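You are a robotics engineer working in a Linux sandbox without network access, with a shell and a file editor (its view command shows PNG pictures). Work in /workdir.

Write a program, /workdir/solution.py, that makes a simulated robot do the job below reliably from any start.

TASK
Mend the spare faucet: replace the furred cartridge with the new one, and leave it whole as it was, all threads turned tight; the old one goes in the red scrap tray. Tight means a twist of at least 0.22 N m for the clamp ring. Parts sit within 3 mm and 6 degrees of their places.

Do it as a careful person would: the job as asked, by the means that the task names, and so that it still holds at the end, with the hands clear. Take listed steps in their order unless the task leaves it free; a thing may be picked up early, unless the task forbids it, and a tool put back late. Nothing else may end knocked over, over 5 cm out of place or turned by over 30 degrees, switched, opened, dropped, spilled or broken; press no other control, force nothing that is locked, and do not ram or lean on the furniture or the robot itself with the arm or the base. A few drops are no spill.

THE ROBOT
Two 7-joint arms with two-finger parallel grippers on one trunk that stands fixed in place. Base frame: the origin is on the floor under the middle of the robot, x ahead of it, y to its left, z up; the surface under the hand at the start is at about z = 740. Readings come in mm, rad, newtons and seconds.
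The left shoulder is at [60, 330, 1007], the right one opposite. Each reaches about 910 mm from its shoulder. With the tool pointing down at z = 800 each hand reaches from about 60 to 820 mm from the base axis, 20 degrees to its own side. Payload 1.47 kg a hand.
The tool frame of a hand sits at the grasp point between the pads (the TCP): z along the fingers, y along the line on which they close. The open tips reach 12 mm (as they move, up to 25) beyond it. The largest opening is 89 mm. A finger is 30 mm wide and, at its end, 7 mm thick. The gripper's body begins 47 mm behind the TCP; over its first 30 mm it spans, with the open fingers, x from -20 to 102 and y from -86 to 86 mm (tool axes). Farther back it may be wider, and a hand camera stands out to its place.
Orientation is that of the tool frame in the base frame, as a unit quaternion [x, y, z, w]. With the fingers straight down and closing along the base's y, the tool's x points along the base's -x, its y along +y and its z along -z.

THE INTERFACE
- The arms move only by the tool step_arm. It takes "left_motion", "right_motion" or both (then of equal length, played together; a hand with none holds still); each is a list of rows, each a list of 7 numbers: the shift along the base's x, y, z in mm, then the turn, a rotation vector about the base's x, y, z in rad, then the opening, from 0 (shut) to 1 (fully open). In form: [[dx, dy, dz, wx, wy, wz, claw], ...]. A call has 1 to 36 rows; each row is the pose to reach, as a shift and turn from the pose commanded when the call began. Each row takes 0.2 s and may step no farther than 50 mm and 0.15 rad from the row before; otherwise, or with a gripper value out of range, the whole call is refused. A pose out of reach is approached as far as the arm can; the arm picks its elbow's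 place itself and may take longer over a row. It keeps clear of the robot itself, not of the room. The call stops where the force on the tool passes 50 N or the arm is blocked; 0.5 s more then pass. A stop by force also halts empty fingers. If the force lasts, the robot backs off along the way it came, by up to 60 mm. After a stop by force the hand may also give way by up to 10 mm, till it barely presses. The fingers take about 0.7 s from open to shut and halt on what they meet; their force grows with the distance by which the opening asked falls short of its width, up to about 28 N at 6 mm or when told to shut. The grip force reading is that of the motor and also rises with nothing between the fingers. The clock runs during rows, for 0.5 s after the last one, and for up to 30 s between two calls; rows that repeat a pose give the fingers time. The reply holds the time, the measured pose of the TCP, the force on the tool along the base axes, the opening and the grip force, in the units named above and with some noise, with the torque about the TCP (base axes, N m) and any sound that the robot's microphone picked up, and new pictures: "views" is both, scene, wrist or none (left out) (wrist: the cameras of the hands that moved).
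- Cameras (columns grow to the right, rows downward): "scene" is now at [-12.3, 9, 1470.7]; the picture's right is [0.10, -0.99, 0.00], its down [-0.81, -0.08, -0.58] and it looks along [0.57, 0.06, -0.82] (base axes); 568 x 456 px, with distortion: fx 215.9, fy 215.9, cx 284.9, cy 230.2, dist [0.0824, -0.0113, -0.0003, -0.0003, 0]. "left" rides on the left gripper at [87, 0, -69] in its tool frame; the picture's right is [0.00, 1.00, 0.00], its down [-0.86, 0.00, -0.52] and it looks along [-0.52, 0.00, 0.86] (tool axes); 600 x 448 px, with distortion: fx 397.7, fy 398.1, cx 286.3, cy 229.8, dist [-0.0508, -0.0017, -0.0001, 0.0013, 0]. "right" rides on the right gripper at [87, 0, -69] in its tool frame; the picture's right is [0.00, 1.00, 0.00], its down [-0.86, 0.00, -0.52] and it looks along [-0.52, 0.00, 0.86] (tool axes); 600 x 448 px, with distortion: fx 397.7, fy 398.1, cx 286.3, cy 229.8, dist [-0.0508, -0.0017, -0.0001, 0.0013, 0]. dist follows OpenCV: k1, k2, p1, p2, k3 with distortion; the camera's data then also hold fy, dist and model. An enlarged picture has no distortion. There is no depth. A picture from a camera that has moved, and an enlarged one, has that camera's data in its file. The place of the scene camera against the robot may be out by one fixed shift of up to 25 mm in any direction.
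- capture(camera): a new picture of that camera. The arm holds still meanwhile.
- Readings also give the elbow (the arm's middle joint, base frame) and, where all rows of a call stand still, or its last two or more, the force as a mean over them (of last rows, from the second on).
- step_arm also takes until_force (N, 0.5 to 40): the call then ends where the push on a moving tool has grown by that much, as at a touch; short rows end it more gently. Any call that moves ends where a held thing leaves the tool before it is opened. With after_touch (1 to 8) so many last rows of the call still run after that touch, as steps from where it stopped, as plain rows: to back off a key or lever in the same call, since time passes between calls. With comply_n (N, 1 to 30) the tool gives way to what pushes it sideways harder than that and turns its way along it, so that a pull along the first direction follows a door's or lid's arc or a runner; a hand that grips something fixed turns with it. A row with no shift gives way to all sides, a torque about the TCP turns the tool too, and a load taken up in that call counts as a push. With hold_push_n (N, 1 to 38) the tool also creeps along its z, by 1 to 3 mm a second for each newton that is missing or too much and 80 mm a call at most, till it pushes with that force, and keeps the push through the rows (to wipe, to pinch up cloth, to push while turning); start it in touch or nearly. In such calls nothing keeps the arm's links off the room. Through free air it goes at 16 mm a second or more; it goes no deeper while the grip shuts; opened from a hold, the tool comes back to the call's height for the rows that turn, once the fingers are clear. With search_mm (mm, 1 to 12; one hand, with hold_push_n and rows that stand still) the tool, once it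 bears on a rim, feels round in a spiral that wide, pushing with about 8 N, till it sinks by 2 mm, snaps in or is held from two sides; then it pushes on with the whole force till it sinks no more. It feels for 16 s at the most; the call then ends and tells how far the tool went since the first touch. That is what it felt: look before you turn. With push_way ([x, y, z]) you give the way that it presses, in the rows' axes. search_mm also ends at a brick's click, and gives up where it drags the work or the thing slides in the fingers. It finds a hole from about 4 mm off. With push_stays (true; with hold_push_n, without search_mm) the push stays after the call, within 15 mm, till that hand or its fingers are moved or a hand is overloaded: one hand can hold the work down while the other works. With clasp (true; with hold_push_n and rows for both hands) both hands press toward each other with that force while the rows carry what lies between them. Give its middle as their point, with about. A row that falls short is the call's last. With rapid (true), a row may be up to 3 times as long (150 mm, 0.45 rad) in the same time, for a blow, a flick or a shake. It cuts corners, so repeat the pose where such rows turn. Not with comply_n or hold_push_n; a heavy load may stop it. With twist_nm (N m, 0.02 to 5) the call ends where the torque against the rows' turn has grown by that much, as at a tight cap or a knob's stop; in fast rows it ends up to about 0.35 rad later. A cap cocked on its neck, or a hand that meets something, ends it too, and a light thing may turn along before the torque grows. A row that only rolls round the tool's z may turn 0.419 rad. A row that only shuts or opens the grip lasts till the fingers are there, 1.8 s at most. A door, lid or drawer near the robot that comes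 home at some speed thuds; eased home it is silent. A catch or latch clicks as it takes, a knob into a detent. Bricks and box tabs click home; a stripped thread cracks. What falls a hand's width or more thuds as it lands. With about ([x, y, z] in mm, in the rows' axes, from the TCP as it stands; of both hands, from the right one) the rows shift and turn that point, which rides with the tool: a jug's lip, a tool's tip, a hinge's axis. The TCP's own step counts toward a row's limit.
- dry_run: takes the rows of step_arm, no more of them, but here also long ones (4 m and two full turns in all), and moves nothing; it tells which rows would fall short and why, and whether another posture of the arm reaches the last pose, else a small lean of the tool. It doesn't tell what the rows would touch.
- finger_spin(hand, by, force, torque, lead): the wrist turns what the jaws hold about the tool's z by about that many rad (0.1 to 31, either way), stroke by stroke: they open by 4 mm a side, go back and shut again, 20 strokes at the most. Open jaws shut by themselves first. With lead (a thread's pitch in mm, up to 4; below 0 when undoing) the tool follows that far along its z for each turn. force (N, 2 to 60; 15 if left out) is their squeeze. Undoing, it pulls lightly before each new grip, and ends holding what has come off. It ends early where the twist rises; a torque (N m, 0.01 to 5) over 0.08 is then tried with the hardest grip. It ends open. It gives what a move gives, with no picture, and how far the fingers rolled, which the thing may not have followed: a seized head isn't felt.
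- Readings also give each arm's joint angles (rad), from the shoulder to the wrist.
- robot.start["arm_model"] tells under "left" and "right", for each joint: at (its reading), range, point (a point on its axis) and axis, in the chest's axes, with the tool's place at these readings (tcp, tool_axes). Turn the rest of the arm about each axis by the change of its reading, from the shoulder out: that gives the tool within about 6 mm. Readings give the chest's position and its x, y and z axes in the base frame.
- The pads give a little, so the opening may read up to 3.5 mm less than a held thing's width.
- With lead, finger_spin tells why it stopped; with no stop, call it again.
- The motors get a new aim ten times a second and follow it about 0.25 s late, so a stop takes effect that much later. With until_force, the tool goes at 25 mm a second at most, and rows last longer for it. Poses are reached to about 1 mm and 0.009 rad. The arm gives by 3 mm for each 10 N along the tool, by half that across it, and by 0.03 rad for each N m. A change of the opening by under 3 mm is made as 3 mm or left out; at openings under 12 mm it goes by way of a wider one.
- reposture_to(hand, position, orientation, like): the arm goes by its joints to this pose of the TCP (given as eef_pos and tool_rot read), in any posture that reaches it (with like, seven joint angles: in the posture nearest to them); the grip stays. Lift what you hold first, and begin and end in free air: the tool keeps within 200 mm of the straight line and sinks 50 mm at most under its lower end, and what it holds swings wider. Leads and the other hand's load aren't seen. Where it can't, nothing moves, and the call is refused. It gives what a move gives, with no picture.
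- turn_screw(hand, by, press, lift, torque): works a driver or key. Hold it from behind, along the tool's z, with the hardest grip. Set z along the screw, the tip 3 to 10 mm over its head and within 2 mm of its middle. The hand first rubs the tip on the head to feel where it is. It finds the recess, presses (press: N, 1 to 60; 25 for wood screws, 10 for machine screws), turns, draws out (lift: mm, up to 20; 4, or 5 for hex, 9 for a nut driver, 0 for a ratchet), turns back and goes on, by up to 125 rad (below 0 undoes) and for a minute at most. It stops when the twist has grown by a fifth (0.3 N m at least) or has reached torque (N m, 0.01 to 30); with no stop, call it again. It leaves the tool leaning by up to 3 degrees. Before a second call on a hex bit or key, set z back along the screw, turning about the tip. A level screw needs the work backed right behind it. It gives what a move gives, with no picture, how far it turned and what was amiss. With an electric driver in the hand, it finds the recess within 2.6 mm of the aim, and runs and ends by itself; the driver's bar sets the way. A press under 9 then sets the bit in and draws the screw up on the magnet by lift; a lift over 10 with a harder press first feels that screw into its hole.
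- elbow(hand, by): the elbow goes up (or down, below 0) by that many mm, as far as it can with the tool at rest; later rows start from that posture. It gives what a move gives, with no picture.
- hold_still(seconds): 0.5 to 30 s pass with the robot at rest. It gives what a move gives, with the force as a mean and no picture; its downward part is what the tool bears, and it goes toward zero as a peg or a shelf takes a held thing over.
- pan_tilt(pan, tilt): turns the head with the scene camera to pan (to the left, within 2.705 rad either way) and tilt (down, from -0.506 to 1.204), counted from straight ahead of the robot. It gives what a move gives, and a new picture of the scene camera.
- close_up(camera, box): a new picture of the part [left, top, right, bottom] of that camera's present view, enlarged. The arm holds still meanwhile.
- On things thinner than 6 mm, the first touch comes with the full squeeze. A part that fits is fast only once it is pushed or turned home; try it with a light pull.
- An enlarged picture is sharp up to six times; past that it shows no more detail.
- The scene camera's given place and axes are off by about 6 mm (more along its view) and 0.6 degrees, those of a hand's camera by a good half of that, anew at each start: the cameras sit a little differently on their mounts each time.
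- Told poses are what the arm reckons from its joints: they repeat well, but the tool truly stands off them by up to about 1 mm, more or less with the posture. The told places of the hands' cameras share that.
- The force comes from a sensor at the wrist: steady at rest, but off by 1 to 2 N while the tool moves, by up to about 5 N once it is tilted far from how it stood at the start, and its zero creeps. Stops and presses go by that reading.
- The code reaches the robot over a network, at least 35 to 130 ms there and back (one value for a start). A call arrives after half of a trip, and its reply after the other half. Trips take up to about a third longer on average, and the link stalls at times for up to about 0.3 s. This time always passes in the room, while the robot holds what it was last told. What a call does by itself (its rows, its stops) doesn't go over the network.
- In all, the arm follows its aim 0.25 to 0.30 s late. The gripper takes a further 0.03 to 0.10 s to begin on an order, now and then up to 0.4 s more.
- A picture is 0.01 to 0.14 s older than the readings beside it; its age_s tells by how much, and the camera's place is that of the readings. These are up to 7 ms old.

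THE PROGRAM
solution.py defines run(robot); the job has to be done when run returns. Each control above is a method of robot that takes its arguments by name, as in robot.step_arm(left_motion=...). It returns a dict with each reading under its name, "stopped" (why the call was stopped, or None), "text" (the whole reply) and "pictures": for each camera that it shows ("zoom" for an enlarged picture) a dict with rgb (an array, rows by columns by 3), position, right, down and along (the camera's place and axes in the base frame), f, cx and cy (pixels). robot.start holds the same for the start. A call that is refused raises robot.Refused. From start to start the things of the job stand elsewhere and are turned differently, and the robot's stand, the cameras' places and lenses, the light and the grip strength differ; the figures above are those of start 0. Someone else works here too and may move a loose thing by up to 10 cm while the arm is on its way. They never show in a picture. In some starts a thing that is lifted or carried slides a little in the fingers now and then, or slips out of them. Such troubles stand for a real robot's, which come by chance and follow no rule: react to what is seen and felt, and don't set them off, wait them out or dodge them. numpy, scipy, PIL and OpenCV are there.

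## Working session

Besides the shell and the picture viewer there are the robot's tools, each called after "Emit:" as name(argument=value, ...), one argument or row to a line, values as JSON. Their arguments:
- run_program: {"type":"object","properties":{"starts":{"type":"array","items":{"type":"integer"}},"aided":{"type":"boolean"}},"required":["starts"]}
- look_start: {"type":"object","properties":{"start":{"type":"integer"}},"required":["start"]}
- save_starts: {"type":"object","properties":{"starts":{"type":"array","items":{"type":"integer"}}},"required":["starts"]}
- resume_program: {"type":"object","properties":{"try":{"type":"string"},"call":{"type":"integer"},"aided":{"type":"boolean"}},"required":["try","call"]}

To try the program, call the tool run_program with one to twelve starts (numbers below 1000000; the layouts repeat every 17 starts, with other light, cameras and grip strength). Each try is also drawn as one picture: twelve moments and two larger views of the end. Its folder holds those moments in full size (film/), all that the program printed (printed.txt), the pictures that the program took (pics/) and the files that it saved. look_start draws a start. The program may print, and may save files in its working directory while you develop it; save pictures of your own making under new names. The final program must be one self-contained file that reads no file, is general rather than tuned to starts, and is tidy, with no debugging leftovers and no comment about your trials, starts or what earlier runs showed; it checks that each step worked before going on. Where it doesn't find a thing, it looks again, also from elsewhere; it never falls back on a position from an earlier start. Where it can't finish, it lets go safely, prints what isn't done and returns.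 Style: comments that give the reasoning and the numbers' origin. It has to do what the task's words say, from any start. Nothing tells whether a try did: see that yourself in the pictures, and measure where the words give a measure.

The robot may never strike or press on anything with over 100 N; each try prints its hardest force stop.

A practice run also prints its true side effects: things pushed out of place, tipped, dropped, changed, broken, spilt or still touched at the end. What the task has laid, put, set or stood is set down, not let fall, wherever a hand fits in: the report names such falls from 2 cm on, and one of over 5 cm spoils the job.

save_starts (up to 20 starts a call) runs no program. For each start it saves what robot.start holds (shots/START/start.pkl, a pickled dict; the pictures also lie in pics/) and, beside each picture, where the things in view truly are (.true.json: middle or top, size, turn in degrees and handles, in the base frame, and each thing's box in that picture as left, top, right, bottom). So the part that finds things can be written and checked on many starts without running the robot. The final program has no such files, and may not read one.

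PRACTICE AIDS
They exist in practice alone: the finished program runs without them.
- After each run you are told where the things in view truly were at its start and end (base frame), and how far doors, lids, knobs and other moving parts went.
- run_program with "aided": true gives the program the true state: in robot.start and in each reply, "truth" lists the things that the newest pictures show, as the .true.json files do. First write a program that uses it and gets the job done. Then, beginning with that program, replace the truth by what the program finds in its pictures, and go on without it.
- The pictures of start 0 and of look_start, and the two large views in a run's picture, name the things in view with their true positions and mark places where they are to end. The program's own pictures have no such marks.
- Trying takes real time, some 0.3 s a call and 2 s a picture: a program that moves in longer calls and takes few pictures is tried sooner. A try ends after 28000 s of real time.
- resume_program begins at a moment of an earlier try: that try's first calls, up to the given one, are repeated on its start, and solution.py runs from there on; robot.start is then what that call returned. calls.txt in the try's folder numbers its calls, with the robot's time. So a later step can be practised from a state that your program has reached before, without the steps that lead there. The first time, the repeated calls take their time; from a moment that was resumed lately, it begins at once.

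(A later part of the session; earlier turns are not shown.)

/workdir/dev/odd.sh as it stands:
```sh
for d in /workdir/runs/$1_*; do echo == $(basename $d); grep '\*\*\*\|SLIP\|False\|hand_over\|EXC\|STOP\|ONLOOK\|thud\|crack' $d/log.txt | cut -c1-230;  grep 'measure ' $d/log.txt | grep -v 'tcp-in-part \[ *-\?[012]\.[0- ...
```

Emit:
run_program(
  starts=[112,113,114,115,116,117,122,125,127,128,121,123],
  aided=true,
)

```text
start 112: the program ran to its end; ended at 611 s after 336 calls; force stops 0; side effects: none; picture: runs/039_start112/film.png
truly, at the start (base frame, mm): spare faucet middle [527.0, -178.0, 790.0], turned -104.0 degrees; new cartridge middle [418.0, -369.0, 783.0], turned -98.0 degrees; dome cover middle [536.0, -144.0, 844.0], turned -104.0 degrees; faucet lever middle [527.0, -176.0, 878.0], turned -104.0 degrees; scrap tray top [532.0, 210.0, 744.0], turned -107.0 degrees; white parts tray middle [423.0, -410.0, 747.0], turned -98.0 degrees
truly, at the end (base frame, mm): spare faucet middle [526.0, -177.0, 790.0], turned -104.0 degrees; new cartridge middle [534.0, -144.0, 845.0], turned -97.0 degrees; dome cover middle [534.0, -143.0, 844.0], turned -104.0 degrees; faucet lever middle [526.0, -175.0, 878.0], turned -104.0 degrees; furred cartridge middle [532.0, 213.0, 783.0], turned -105.0 degrees; scrap tray top [532.0, 210.0, 744.0], turned -107.0 degrees; white parts tray middle [423.0, -410.0, 747.0], turned -98.0 degrees

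start 113: the program ran to its end; ended at 615 s after 333 calls; force stops 0; side effects: none; picture: runs/039_start113/film.png
truly, at the start (base frame, mm): spare faucet middle [631.0, -7.0, 790.0], turned -89.0 degrees; new cartridge middle [595.0, -218.0, 783.0], turned -103.0 degrees; dome cover middle [631.0, 28.0, 844.0], turned -89.0 degrees; faucet lever middle [631.0, -5.0, 878.0], turned -89.0 degrees; scrap tray top [619.0, 360.0, 744.0], turned -81.0 degrees
truly, at the end (base frame, mm): spare faucet middle [631.0, -7.0, 790.0], turned -89.0 degrees; new cartridge middle [631.0, 29.0, 845.0], turned -104.0 degrees; dome cover middle [631.0, 28.0, 844.0], turned -89.0 degrees; faucet lever middle [631.0, -5.0, 878.0], turned -90.0 degrees; furred cartridge middle [620.0, 360.0, 783.0], turned -79.0 degrees; scrap tray top [619.0, 360.0, 744.0], turned -81.0 degrees

start 114: the program ran to its end; ended at 712 s after 368 calls; force stops 0; side effects: none; picture: runs/039_start114/film.png
truly, at the start (base frame, mm): spare faucet middle [616.0, -164.0, 790.0], turned -91.0 degrees; new cartridge middle [609.0, -381.0, 783.0], turned -127.0 degrees; dome cover middle [617.0, -129.0, 844.0], turned -91.0 degrees; faucet lever middle [616.0, -162.0, 878.0], turned -91.0 degrees; scrap tray top [571.0, 192.0, 744.0], turned -89.0 degrees; red scrap tray middle [571.0, 192.0, 755.0], turned -89.0 degrees
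truly, at the end (base frame, mm): spare faucet middle [616.0, -164.0, 790.0], turned -91.0 degrees; dome cover middle [617.0, -129.0, 844.0], turned -149.0 degrees; faucet lever middle [615.0, -162.0, 878.0], turned -93.0 degrees; furred cartridge middle [573.0, 195.0, 783.0], turned -93.0 degrees; scrap tray top [571.0, 192.0, 744.0], turned -89.0 degrees; white parts tray middle [593.0, -419.0, 747.0], turned -127.0 degrees
Setback: the fingers shut to 0 mm instead of 54

start 115: the program ran to its end; ended at 884 s after 456 calls; force stops 0; side effects: none; picture: runs/039_start115/film.png
truly, at the start (base frame, mm): spare faucet middle [677.0, -117.0, 790.0], turned -89.0 degrees; new cartridge middle [567.0, -293.0, 783.0], turned -87.0 degrees; dome cover middle [677.0, -82.0, 844.0], turned -89.0 degrees; faucet lever middle [677.0, -115.0, 878.0], turned -89.0 degrees; scrap tray top [682.0, 264.0, 744.0], turned -90.0 degrees
truly, at the end (base frame, mm): spare faucet middle [677.0, -117.0, 790.0], turned -89.0 degrees; new cartridge middle [677.0, -82.0, 845.0], turned -87.0 degrees; dome cover middle [677.0, -82.0, 844.0], turned -142.0 degrees; faucet lever middle [677.0, -115.0, 878.0], turned -90.0 degrees; furred cartridge middle [681.0, 264.0, 761.0], turned 0.0 degrees; scrap tray top [682.0, 264.0, 744.0], turned -90.0 degrees; white parts tray middle [579.0, -333.0, 747.0], turned -87.0 degrees
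Setback: the furred cartridge slipped out of the fingers
Setback: the fingers shut to 0 mm instead of 54
Setback: the dome cover slipped out of the fingers

start 116: the program ran to its end; ended at 627 s after 344 calls; force stops 0; side effects: none; picture: runs/039_start116/film.png
truly, at the start (base frame, mm): spare faucet middle [605.0, -43.0, 790.0], turned -89.0 degrees; new cartridge middle [617.0, -303.0, 783.0], turned -81.0 degrees; dome cover middle [605.0, -8.0, 844.0], turned -89.0 degrees; faucet lever middle [605.0, -41.0, 878.0], turned -89.0 degrees; scrap tray top [572.0, 290.0, 744.0], turned -88.0 degrees; red scrap tray middle [572.0, 290.0, 755.0], turned -88.0 degrees
truly, at the end (base frame, mm): spare faucet middle [605.0, -43.0, 790.0], turned -89.0 degrees; new cartridge middle [605.0, -8.0, 845.0], turned -81.0 degrees; dome cover middle [605.0, -8.0, 844.0], turned -90.0 degrees; faucet lever middle [606.0, -41.0, 878.0], turned -89.0 degrees; furred cartridge middle [572.0, 289.0, 783.0], turned -89.0 degrees; scrap tray top [572.0, 290.0, 744.0], turned -88.0 degrees
Setback: the furred cartridge isn't in the tray

start 117: the program ran to its end; ended at 624 s after 334 calls; force stops 0; side effects: none; picture: runs/039_start117/film.png
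truly, at the start (base frame, mm): spare faucet middle [506.0, -87.0, 790.0], turned -89.0 degrees; new cartridge middle [514.0, -325.0, 783.0], turned -72.0 degrees; dome cover middle [505.0, -52.0, 844.0], turned -89.0 degrees; faucet lever middle [506.0, -85.0, 878.0], turned -89.0 degrees; scrap tray top [453.0, 263.0, 744.0], turned -82.0 degrees; red scrap tray middle [453.0, 263.0, 755.0], turned -82.0 degrees
truly, at the end (base frame, mm): spare faucet middle [506.0, -87.0, 790.0], turned -89.0 degrees; dome cover middle [505.0, -52.0, 844.0], turned -89.0 degrees; faucet lever middle [505.0, -85.0, 878.0], turned -90.0 degrees; furred cartridge middle [452.0, 266.0, 783.0], turned -88.0 degrees; scrap tray top [453.0, 263.0, 744.0], turned -82.0 degrees; white parts tray middle [536.0, -360.0, 747.0], turned -72.0 degrees; red scrap tray middle [453.0, 263.0, 755.0], turned -82.0 degrees

start 122: the program ran to its end; ended at 608 s after 337 calls; force stops 0; side effects: none; picture: runs/039_start122/film.png
truly, at the start (base frame, mm): spare faucet middle [584.0, -50.0, 790.0], turned -81.0 degrees; new cartridge middle [574.0, -242.0, 783.0], turned -76.0 degrees; dome cover middle [578.0, -15.0, 844.0], turned -81.0 degrees; faucet lever middle [583.0, -48.0, 878.0], turned -81.0 degrees; scrap tray top [573.0, 315.0, 744.0], turned -83.0 degrees; white parts tray middle [593.0, -279.0, 747.0], turned -76.0 degrees
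truly, at the end (base frame, mm): spare faucet middle [584.0, -50.0, 790.0], turned -81.0 degrees; new cartridge middle [578.0, -15.0, 845.0], turned -76.0 degrees; dome cover middle [578.0, -15.0, 844.0], turned -81.0 degrees; faucet lever middle [584.0, -48.0, 878.0], turned -81.0 degrees; furred cartridge middle [573.0, 314.0, 783.0], turned -81.0 degrees; scrap tray top [573.0, 315.0, 744.0], turned -83.0 degrees; red scrap tray middle [573.0, 315.0, 755.0], turned -83.0 degrees

start 125: the program ran to its end; ended at 680 s after 357 calls; force stops 0; side effects: none; picture: runs/039_start125/film.png
truly, at the start (base frame, mm): spare faucet middle [637.0, -112.0, 790.0], turned -94.0 degrees; new cartridge middle [677.0, -338.0, 783.0], turned -90.0 degrees; dome cover middle [640.0, -77.0, 844.0], turned -94.0 degrees; faucet lever middle [637.0, -110.0, 878.0], turned -94.0 degrees; scrap tray top [682.0, 249.0, 744.0], turned -100.0 degrees
truly, at the end (base frame, mm): spare faucet middle [637.0, -112.0, 790.0], turned -94.0 degrees; new cartridge middle [639.0, -76.0, 845.0], turned -90.0 degrees; dome cover middle [639.0, -77.0, 844.0], turned -109.0 degrees; faucet lever middle [636.0, -110.0, 878.0], turned -95.0 degrees; furred cartridge middle [682.0, 247.0, 783.0], turned -95.0 degrees; scrap tray top [682.0, 249.0, 744.0], turned -100.0 degrees
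Setback: the fingers met something on the way to the dome cover

start 127: the program ran to its end; ended at 616 s after 334 calls; force stops 0; side effects: none; picture: runs/039_start127/film.png
truly, at the start (base frame, mm): spare faucet middle [535.0, 3.0, 790.0], turned -77.0 degrees; new cartridge middle [512.0, -253.0, 783.0], turned -64.0 degrees; dome cover middle [527.0, 37.0, 844.0], turned -77.0 degrees; faucet lever middle [535.0, 5.0, 878.0], turned -77.0 degrees; scrap tray top [535.0, 355.0, 744.0], turned -93.0 degrees; red scrap tray middle [535.0, 355.0, 755.0], turned -93.0 degrees; white parts tray middle [538.0, -284.0, 747.0], turned -64.0 degrees
truly, at the end (base frame, mm): spare faucet middle [535.0, 3.0, 790.0], turned -77.0 degrees; dome cover middle [527.0, 37.0, 844.0], turned -77.0 degrees; faucet lever middle [535.0, 5.0, 878.0], turned -76.0 degrees; furred cartridge middle [534.0, 358.0, 783.0], turned -78.0 degrees; scrap tray top [535.0, 355.0, 744.0], turned -93.0 degrees; red scrap tray middle [535.0, 355.0, 755.0], turned -93.0 degrees; white parts tray middle [538.0, -284.0, 747.0], turned -64.0 degrees

start 128: the program ran to its end; ended at 606 s after 332 calls; force stops 0; side effects: none; picture: runs/039_start128/film.png
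truly, at the start (base frame, mm): spare faucet middle [662.0, -97.0, 790.0], turned -89.0 degrees; new cartridge middle [689.0, -342.0, 783.0], turned -93.0 degrees; dome cover middle [662.0, -62.0, 844.0], turned -89.0 degrees; faucet lever middle [662.0, -95.0, 878.0], turned -89.0 degrees; scrap tray top [630.0, 257.0, 744.0], turned -84.0 degrees; red scrap tray middle [630.0, 257.0, 755.0], turned -84.0 degrees
truly, at the end (base frame, mm): spare faucet middle [662.0, -97.0, 790.0], turned -89.0 degrees; new cartridge middle [662.0, -62.0, 845.0], turned -93.0 degrees; dome cover middle [662.0, -62.0, 844.0], turned -89.0 degrees; faucet lever middle [663.0, -95.0, 878.0], turned -88.0 degrees; furred cartridge middle [632.0, 253.0, 783.0], turned -90.0 degrees; scrap tray top [630.0, 257.0, 744.0], turned -84.0 degrees

start 121: the program ran to its end; ended at 632 s after 339 calls; force stops 0; side effects: none; picture: runs/039_start121/film.png
truly, at the start (base frame, mm): spare faucet middle [630.0, -94.0, 790.0], turned -91.0 degrees; new cartridge middle [593.0, -342.0, 783.0], turned -105.0 degrees; dome cover middle [631.0, -59.0, 844.0], turned -91.0 degrees; faucet lever middle [630.0, -92.0, 878.0], turned -91.0 degrees; scrap tray top [681.0, 249.0, 744.0], turned -90.0 degrees
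truly, at the end (base frame, mm): spare faucet middle [630.0, -94.0, 790.0], turned -91.0 degrees; dome cover middle [631.0, -59.0, 844.0], turned -95.0 degrees; faucet lever middle [630.0, -92.0, 878.0], turned -91.0 degrees; furred cartridge middle [679.0, 250.0, 783.0], turned -85.0 degrees; scrap tray top [681.0, 249.0, 744.0], turned -90.0 degrees; white parts tray middle [592.0, -383.0, 747.0], turned -105.0 degrees

start 123: the program ran to its end; ended at 614 s after 337 calls; force stops 0; side effects: none; picture: runs/039_start123/film.png
truly, at the start (base frame, mm): spare faucet middle [609.0, -63.0, 790.0], turned -83.0 degrees; new cartridge middle [542.0, -270.0, 783.0], turned -98.0 degrees; dome cover middle [604.0, -28.0, 844.0], turned -83.0 degrees; faucet lever middle [608.0, -61.0, 878.0], turned -83.0 degrees; scrap tray top [583.0, 308.0, 744.0], turned -89.0 degrees; white parts tray middle [546.0, -311.0, 747.0], turned -98.0 degrees
truly, at the end (base frame, mm): spare faucet middle [609.0, -63.0, 790.0], turned -83.0 degrees; new cartridge middle [604.0, -28.0, 845.0], turned -98.0 degrees; dome cover middle [604.0, -28.0, 844.0], turned -82.0 degrees; faucet lever middle [609.0, -61.0, 878.0], turned -82.0 degrees; furred cartridge middle [583.0, 307.0, 783.0], turned -82.0 degrees; scrap tray top [583.0, 308.0, 744.0], turned -89.0 degrees; white parts tray middle [546.0, -311.0, 747.0], turned -98.0 degrees
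```

```bash
cd /workdir; bash dev/odd.sh 039
```

```text
== 039_start112
== 039_start113
== 039_start114
[523] *** Setback: the fingers shut to 0 mm instead of 54
[556] confirm dome cover False   q [ 0.8  0.8 -0.4] 0.10/242!c0.00 0.09/245!c0.00 cpu 0.4
== 039_start115
[284]     step_arm ['heard: thud']
[284]    STOP stopped in row 6 (right hand): the held thing left the tool; the commanded pose is now the measured one
[284] SLIP furred cartridge from [675.8 -80.4 922.8] to [579.1 -41.4 922.4] planned [-146.    60.6    0.4] call began 1.5 s after lift, lasted 1.6 stopped in row 6 (right hand): the held thing left the tool; the commanded pose is 
[284] *** Setback: the furred cartridge slipped out of the fingers
[327] confirm furred cartridge False   q [ 0.5  0.8 -0.3] 0.21/289!c0.58 0.08/309!c0.04 cpu 0.4
[329] search furred cartridge at [579.4 -41.6] -1 False  0.35/260!c0.35 cpu 8.7
[353] search furred cartridge at [568. -55.] 1 False  0.47/119!c0.22 cpu 8.3
[638] *** Setback: the fingers shut to 0 mm instead of 54
[670] confirm dome cover False   q [ 0.2  0.9 -0.6] 0.10/247!c0.00 0.09/245!c0.00 cpu 0.4
[735]     step_arm ['heard: thud']
[735]    STOP stopped in row 4 (right hand): the held thing left the tool; the commanded pose is now the measured one
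[735] SLIP dome cover from [ 640.5 -479.9  928.7] to [ 647.8 -411.   931.4] planned [ 36.6 363.1  15.9] call began 5.2 s after lift, lasted 1.3 stopped in row 4 (right hand): the held thing left the tool; the commanded pose is now
[735] *** Setback: the dome cover slipped out of the fingers
[402] measure furred cartridge  True tcp-in-part [-11.8  -0.7  16. ] lean 89.0 err [ 0.7 -1.1  1.6] tilt 88.8/90 0.66/270 cpu 0.4
[452] measure furred cartridge  True tcp-in-part [-13.3  -0.3  15.4] lean 90.9 err [-0.3 -1.7  2. ] tilt 90.7/90 0.64/148 cpu 0.4
[706] measure dome cover  True tcp-in-part [ 3.2 -4.7 27.7] lean 18.0 err [-0.   0.5  0.3] tilt 0.2/0 0.66/208 cpu 0.3
== 039_start116
[342] *** Setback: the furred cartridge isn't in the tray
== 039_start117
== 039_start121
== 039_start122
== 039_start123
== 039_start125
[513] *** Setback: the fingers met something on the way to the dome cover
[541] confirm dome cover False   q [ 0.2  0.6 -0.6] 0.10/229!c0.00 0.13/243!c0.00 cpu 0.4
== 039_start127
== 039_start128
```

```bash
cd /workdir; ls; ls runs | tail -30; wc -l src/*.py; cat dev/build.sh
```

```text
dev
pics
runs
shots
solution.py
src
start0
035_start9
036_start2
037_start1
037_start10
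037_start5
037_start8
038_start100
038_start101
038_start102
038_start103
038_start104
038_start105
038_start106
038_start107
038_start108
038_start109
038_start110
038_start111
039_start112
039_start113
039_start114
039_start115
039_start116
039_start117
039_start121
039_start122
039_start123
039_start125
039_start127
039_start128
  121 src/a_head.py
  156 src/b_shape.py
  231 src/d_view.py
  297 src/e_hand.py
   80 src/f_bench.py
  367 src/g_work.py
  263 src/h_job.py
 1515 total
cd /workdir; if [ "$1" = final ]; then cat src/*.py > solution.py; else cat src/*.py dev/harness.py $@ > solution.py; fi; python3 -c "import ast;ast.parse(open('solution.py').read())"; wc -l solution.py; python3 -m pyflakes solution.py 2>/dev/null | head
```

```bash
cd /workdir; cat src/a_head.py src/b_shape.py
```

```text
"""Replaces the cartridge of the spare faucet.

The right hand takes off lever, dome cover, clamp ring and furred cartridge and stands them on the
table, the left hand carries the furred cartridge to the red tray, and the right hand builds the
faucet up again round the new one.

Everything is found by laying line models of the things over the edges in the hand cameras'
pictures: before each grasp, again in the fingers, and once more in its seat. A part that was
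moved or has slipped is searched for; if it no longer stands upright, it is passed from the right
hand to the left in such a way that the left can stand it up.

Lengths are in mm, angles in rad, forces in N.
"""
from contextlib import suppress
from dataclasses import dataclass, field
from functools import cached_property, lru_cache, partial
from itertools import product

import cv2
import numpy as np
from scipy.optimize import least_squares
from scipy.spatial import cKDTree
from scipy.spatial.transform import Rotation

X, Y, Z = AXES = np.eye(3)
DEG = np.pi / 180


class Setback(Exception):
    """A step failed in a way that another attempt can mend."""


# ---------------------------------------------------------------------------------------- geometry

def turn(vector):
    """Rotation matrix of a rotation vector."""
    return Rotation.from_rotvec(vector).as_matrix()


def swing(a, b):
    """Rotation vector of the least turn that takes the unit vector a to b."""
    axis = np.cross(a, b)
    return axis * np.arctan2(np.linalg.norm(axis), np.dot(a, b)) / (np.linalg.norm(axis) + 1e-12)


def wrap(angle):
    return (angle + np.pi) % (2 * np.pi) - np.pi


def level(angle):
    """Level unit vectors at these angles from x."""
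    return np.stack([np.cos(angle), np.sin(angle), 0 * angle], axis=-1)


def bearing(vector):
    return np.arctan2(vector[1], vector[0])


def apart(a, b):
    """Distance seen from above."""
    return np.linalg.norm(np.asarray(a)[..., :2] - np.asarray(b)[..., :2], axis=-1)


def spread(low, high, step):
    """Evenly spaced values from low to high, at most a step apart."""
    return np.linspace(low, high, int(np.ceil((high - low) / step)) + 1)


def grid(xs, ys, zs):
    return np.stack(np.meshgrid(xs, ys, zs, indexing="ij"), axis=-1).reshape(-1, 3).astype(float)


def disc(radius, step, heights=(0,)):
    """Shifts within a level disc, at each of some heights."""
    shifts = grid(spread(-radius, radius, step), spread(-radius, radius, step), heights)
    return shifts[apart(shifts, (0, 0)) <= radius + step / 2]


class Pose:
    """A frame: its origin p and its axes, the columns of R."""

    def __init__(self, p=(0, 0, 0), R=AXES):
        self.p, self.R = np.array(p, float), np.array(R, float)

    def __call__(self, points):
        return np.asarray(points) @ self.R.T + self.p

    def __matmul__(self, other):
        return Pose(self(other.p), self.R @ other.R)

    @property
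    def inverse(self):
        return Pose(-self.p @ self.R, self.R.T)

    @property
    def yaw(self):
        return bearing(self.R[:, 0])

    @property
    def tilt(self):
        return np.arccos(np.clip(self.R[2, 2], -1, 1))

    def at_height(self, z):
        return Pose((*self.p[:2], z), self.R)

    def moved(self, shift=(0, 0, 0), spin=(0, 0, 0), about=(0, 0, 0)):
        """Shifted along the outer frame's axes and turned about them, round a point of its own."""
        R = turn(spin) @ self.R
        return Pose(self(about) - R @ about + shift, R)


def facing(heading):
    """Tool axes with the fingers down and the camera looking along the heading."""
    return turn(heading * Z) @ np.diag([-1.0, 1.0, -1.0])


def attitude(R):
    """Splits tool axes into a heading and the rotation vector that then tips the fingers from straight down."""
    tip = swing(-Z, R[:, 2])
    return bearing(-turn(-tip) @ R[:, 0]), tip


# ------------------------------------------------------------------------------------------ shapes

def box_surface(low, high, step=2.0):
    points = grid(*(spread(a, b, step) for a, b in zip(low, high)))
    return points[np.any((points == low) | (points == high), axis=1)]


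def rectangle(x0, x1, y, z, corner=0):
    """The sides of a level rectangle, without its rounded corners; the one at x0 comes last."""
    return [((x0 + corner, -y, z), (x1 - corner, -y, z)), ((x0 + corner, y, z), (x1 - corner, y, z)),
            ((x1, corner - y, z), (x1, y - corner, z)), ((x0, corner - y, z), (x0, y - corner, z))]


@dataclass(eq=False)
class Shape:
    """Solids of revolution about z and boxes, with the lines that show on them."""

    sections: list = field(default_factory=list)   # closed outlines of (radius, height), anticlockwise
    circles: list = field(default_factory=list)    # (radius, height) of creases
    shoulders: list = field(default_factory=list)  # (radius, height, rounding): centre line of a rounded top edge
    boxes: list = field(default_factory=list)      # opposite corners
    lines: list = field(default_factory=list)      # ends of straight edges
    dots: list = field(default_factory=list)       # (centre, radius) of level marks
    sheets: list = field(default_factory=list)     # two straight edges with a flat sheet between them

    def topped(self, other, height):
        """This shape with another one standing on its axis at that height."""
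        up = height * Z
        return Shape(self.sections + [np.add(s, (0, height)) for s in other.sections],
                     self.circles + [(r, h + height) for r, h in other.circles],
                     self.shoulders + [(r, h + height, k) for r, h, k in other.shoulders],
                     self.boxes + [box + up for box in other.boxes],
                     self.lines + [line + up for line in other.lines],
                     self.dots + [(centre + up, r) for centre, r in other.dots])

    @property
    def round(self):
        return not self.lines

    def rims(self):
        """Each straight piece of the sections, as (radius, height) of both its ends."""
        return [ends for s in self.sections for ends in zip(np.array(s, float), np.roll(s, -1, axis=0))]

    @cached_property
    def cloud(self):
        """Points of the surface, 2 mm apart."""
        points = [box_surface(*box) for box in self.boxes]
        points += [np.linspace(np.linspace(*a, 240), np.linspace(*b, 240), 160).reshape(-1, 3) for a, b in self.sheets]
        for a, b in self.rims():
            for r, h in np.linspace(a, b, int(np.linalg.norm(b - a) / 2) + 1, endpoint=False):
                points.append(r * level(spread(0, 2 * np.pi, 2 / max(r, 1))) + h * Z)
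        return np.vstack(points)

    @cached_property
    def middle(self):
        return (self.cloud.min(axis=0) + self.cloud.max(axis=0)) / 2

    @cached_property
    def radius(self):
        return np.linalg.norm(self.cloud - self.middle, axis=1).max()

    @cached_property
    def raster(self):
        """The cross-section at 4 cells per mm, shrunk by 0.5 mm so that no line hides itself."""
        raster = np.zeros((640, 160), np.uint8)
        for section in self.sections:
            cv2.fillPoly(raster, [np.round(4 * np.add(section, (0, 2))).astype(np.int32)], 1)
        return cv2.erode(raster, np.ones((5, 5), np.uint8)) > 0

    def contains(self, points):
        rows = (4 * (points[..., 2] + 2) + 0.5).astype(int).clip(0, 639)
        columns = (4 * np.hypot(points[..., 0], points[..., 1]) + 0.5).astype(int).clip(0, 159)
        inside = self.raster[rows, columns]
        for low, high in self.boxes:
            inside |= np.all((points > np.add(low, 0.5)) & (points < np.add(high, -0.5)), axis=-1)
        return inside

    def outline(self, eye, spacing):
        """Points and directions of the creases and contours that an eye at this place sees."""
        points, ways = [], []
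        for centre, r in [(h * Z, r) for r, h in self.circles] + self.dots:
            angles = spread(0, 2 * np.pi, min(spacing / r, 0.8))[1:]
            points.append(r * level(angles) + centre)
            ways.append(level(angles + np.pi / 2))
        for r, h, rounding in self.shoulders:
            # A rounded edge shows a contour where its normal is square to the line of sight.
            out = level(spread(0, 2 * np.pi, spacing / (r + rounding))[1:])
            across, up = out @ eye - r, eye[2] - h
            rise = np.arctan2(up, across) - np.sign(up) * np.arccos(np.minimum(rounding / np.hypot(across, up), 1))
            rim = out * (r + rounding * np.cos(rise))[:, None] + np.outer(h + rounding * np.sin(rise), Z)
            real = (rise > 0) & (rise < np.pi / 2)
            points.append(rim[real])
            ways.append((np.roll(rim, -1, axis=0) - np.roll(rim, 1, axis=0))[real])
        lines = list(self.lines)
        for (r, h0), (r1, h1) in self.rims():
            if r == r1 and h1 - h0 > 4 and np.hypot(*eye[:2]) > r:  # an outer wall is grazed on both sides
                for out in r * level(bearing(eye) + np.arccos(r / np.hypot(*eye[:2])) * np.array([-1, 1])):
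                    lines.append((out + h0 * Z, out + h1 * Z))
        for a, b in lines:
            way = np.subtract(b, a)
            count = max(1, round(np.linalg.norm(way) / spacing))
            points.append(a + np.outer((np.arange(count) + 0.5) / count, way))
            ways.append(np.tile(way, (count, 1)))
        points, ways = np.vstack(points), np.vstack(ways)
        sight = (eye - points) / np.linalg.norm(eye - points, axis=1, keepdims=True)
        steps = np.r_[1:30:0.8, 30:130:2.0]
        seen = ~self.contains(points[:, None] + steps[:, None] * sight[:, None]).any(axis=1)
        return points[seen], ways[seen] / np.linalg.norm(ways[seen], axis=1, keepdims=True)


# The things' dimensions, measured in calibrated pictures. Each has its origin in the middle of its
# foot; the faucet's spout and the lever's arm point along x.
BODY = Shape([[(0, 12), (30, 12), (30, 17), (27, 20), (27, 88), (20, 88), (20, 100), (19, 100), (19, 66), (0, 66)]],
             circles=[(30, 17), (27, 20), (27, 88), (20, 100), (19, 100)],
             boxes=[((-55, -70, 0), (125, 70, 11.8)), ((20, -10, 48), (112, 10, 76))],  # plate and spout
             lines=rectangle(-55, 125, 70, 12))
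CARTRIDGE = Shape([[(0, 0), (16.5, 0), (17.5, 1), (17.5, 35), (12.5, 35), (12.5, 54.5), (11.5, 56), (6, 56), (6, 76),
                    (4.5, 78), (0, 78)]],
                  circles=[(17.5, 1), (17.5, 35), (12.5, 35), (12.5, 54.5), (11.5, 56), (6, 56), (6, 76), (4.5, 78)])
RING = Shape([[(20, 0), (23.5, 0), (23.5, 16), (13.1, 16), (13.1, 11), (20, 11)]],
             circles=[(23.5, 16), (13.1, 16), (13.1, 11), (23.5, 0), (20, 0)])
DOME = Shape([[(25, 0), (27, 0), (27, 20), (26.2, 24.2), (23.8, 27.8), (20.2, 30.2), (16, 31), (13.5, 31), (13.5, 27.5),
               (24.5, 21)]],
             circles=[(13.5, 31), (13.5, 27.5), (25, 0), (27, 0), (24.5, 21)], shoulders=[(16, 20, 11)])
LEVER = Shape([[(7.7, 0), (18, 0), (19, 1), (19, 26), (17, 28), (0, 28), (0, 20), (6.5, 20), (6.5, 2)]],
              circles=[(17, 28), (19, 25.8), (19, 1), (18, 0), (7.7, 0)],
              boxes=[((15, -8.6, 18.4), (85, 8.6, 25.6))],
              lines=rectangle(18, 84.5, 8.5, 24.8)[:3] + rectangle(18, 84.5, 8.5, 19.2)[:3]
              + rectangle(18, 83, 6.8, 26)[:2]  # the arm's edges are rounded, so its flat top shows too
              + [((x, y, 19), (x, y, 25)) for x in (17.5, 84.5) for y in (-8.5, 8.5)],
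              dots=[((0, 6, 28.2), 3), ((0, -6, 28.2), 3)])
TRAY = Shape(boxes=[((-67, -77, 0), (67, 77, 4)), ((-70, -80, 0), (-67, 80, 30)), ((67, -80, 0), (70, 80, 30)),
                    ((-70, -80, 0), (70, -77, 30)), ((-70, 77, 0), (70, 80, 30))],
             lines=rectangle(-70, 70, 80, 30, corner=14))
# The leaflet is an A3 card that leans back by 27 degrees; the frame of its print shows just over its foot.
FOOT, FRAME, HEAD = (((x, -210, z), (x, 210, z)) for x, z in ((0, 0), (6, 12), (135, 265)))
LEAFLET = Shape(lines=[FOOT, FRAME, HEAD, *zip(FOOT, HEAD)], sheets=[(FOOT, HEAD)])


def tip_reach(opening):
    """How far the finger tips stand beyond the TCP; measured by touch, as they shut along arcs."""
    return np.interp(opening, (0, 12, 26, 38, 46, 54, 70, 89), (24.3, 25.3, 25, 24.5, 23.4, 22.3, 18.7, 12.2))


@lru_cache(maxsize=None)
def finger_cloud(opening):
    """Both fingers in the tool frame: 30 mm wide, 7 mm thick at the tip and thicker toward the knuckle."""
    x, out, back = box_surface((-15, 0, 0), (15, 8, 50)).T
    finger = np.c_[x, opening / 2 + out * (1 + back / 30), tip_reach(opening) - back]
    return np.vstack([finger, finger * (1, -1, 1)])


# The rest of the hand, from the robot's description: the two linkages, the body, then camera and wrist.
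PALM = np.vstack([box_surface((-16, 30, -77), (16, 86, -30), 6), box_surface((-16, -86, -77), (16, -30, -30), 6),
                  box_surface((-20, -60, -77), (102, 60, -47), 6), box_surface((-45, -50, -200), (110, 50, -77), 8)])
```

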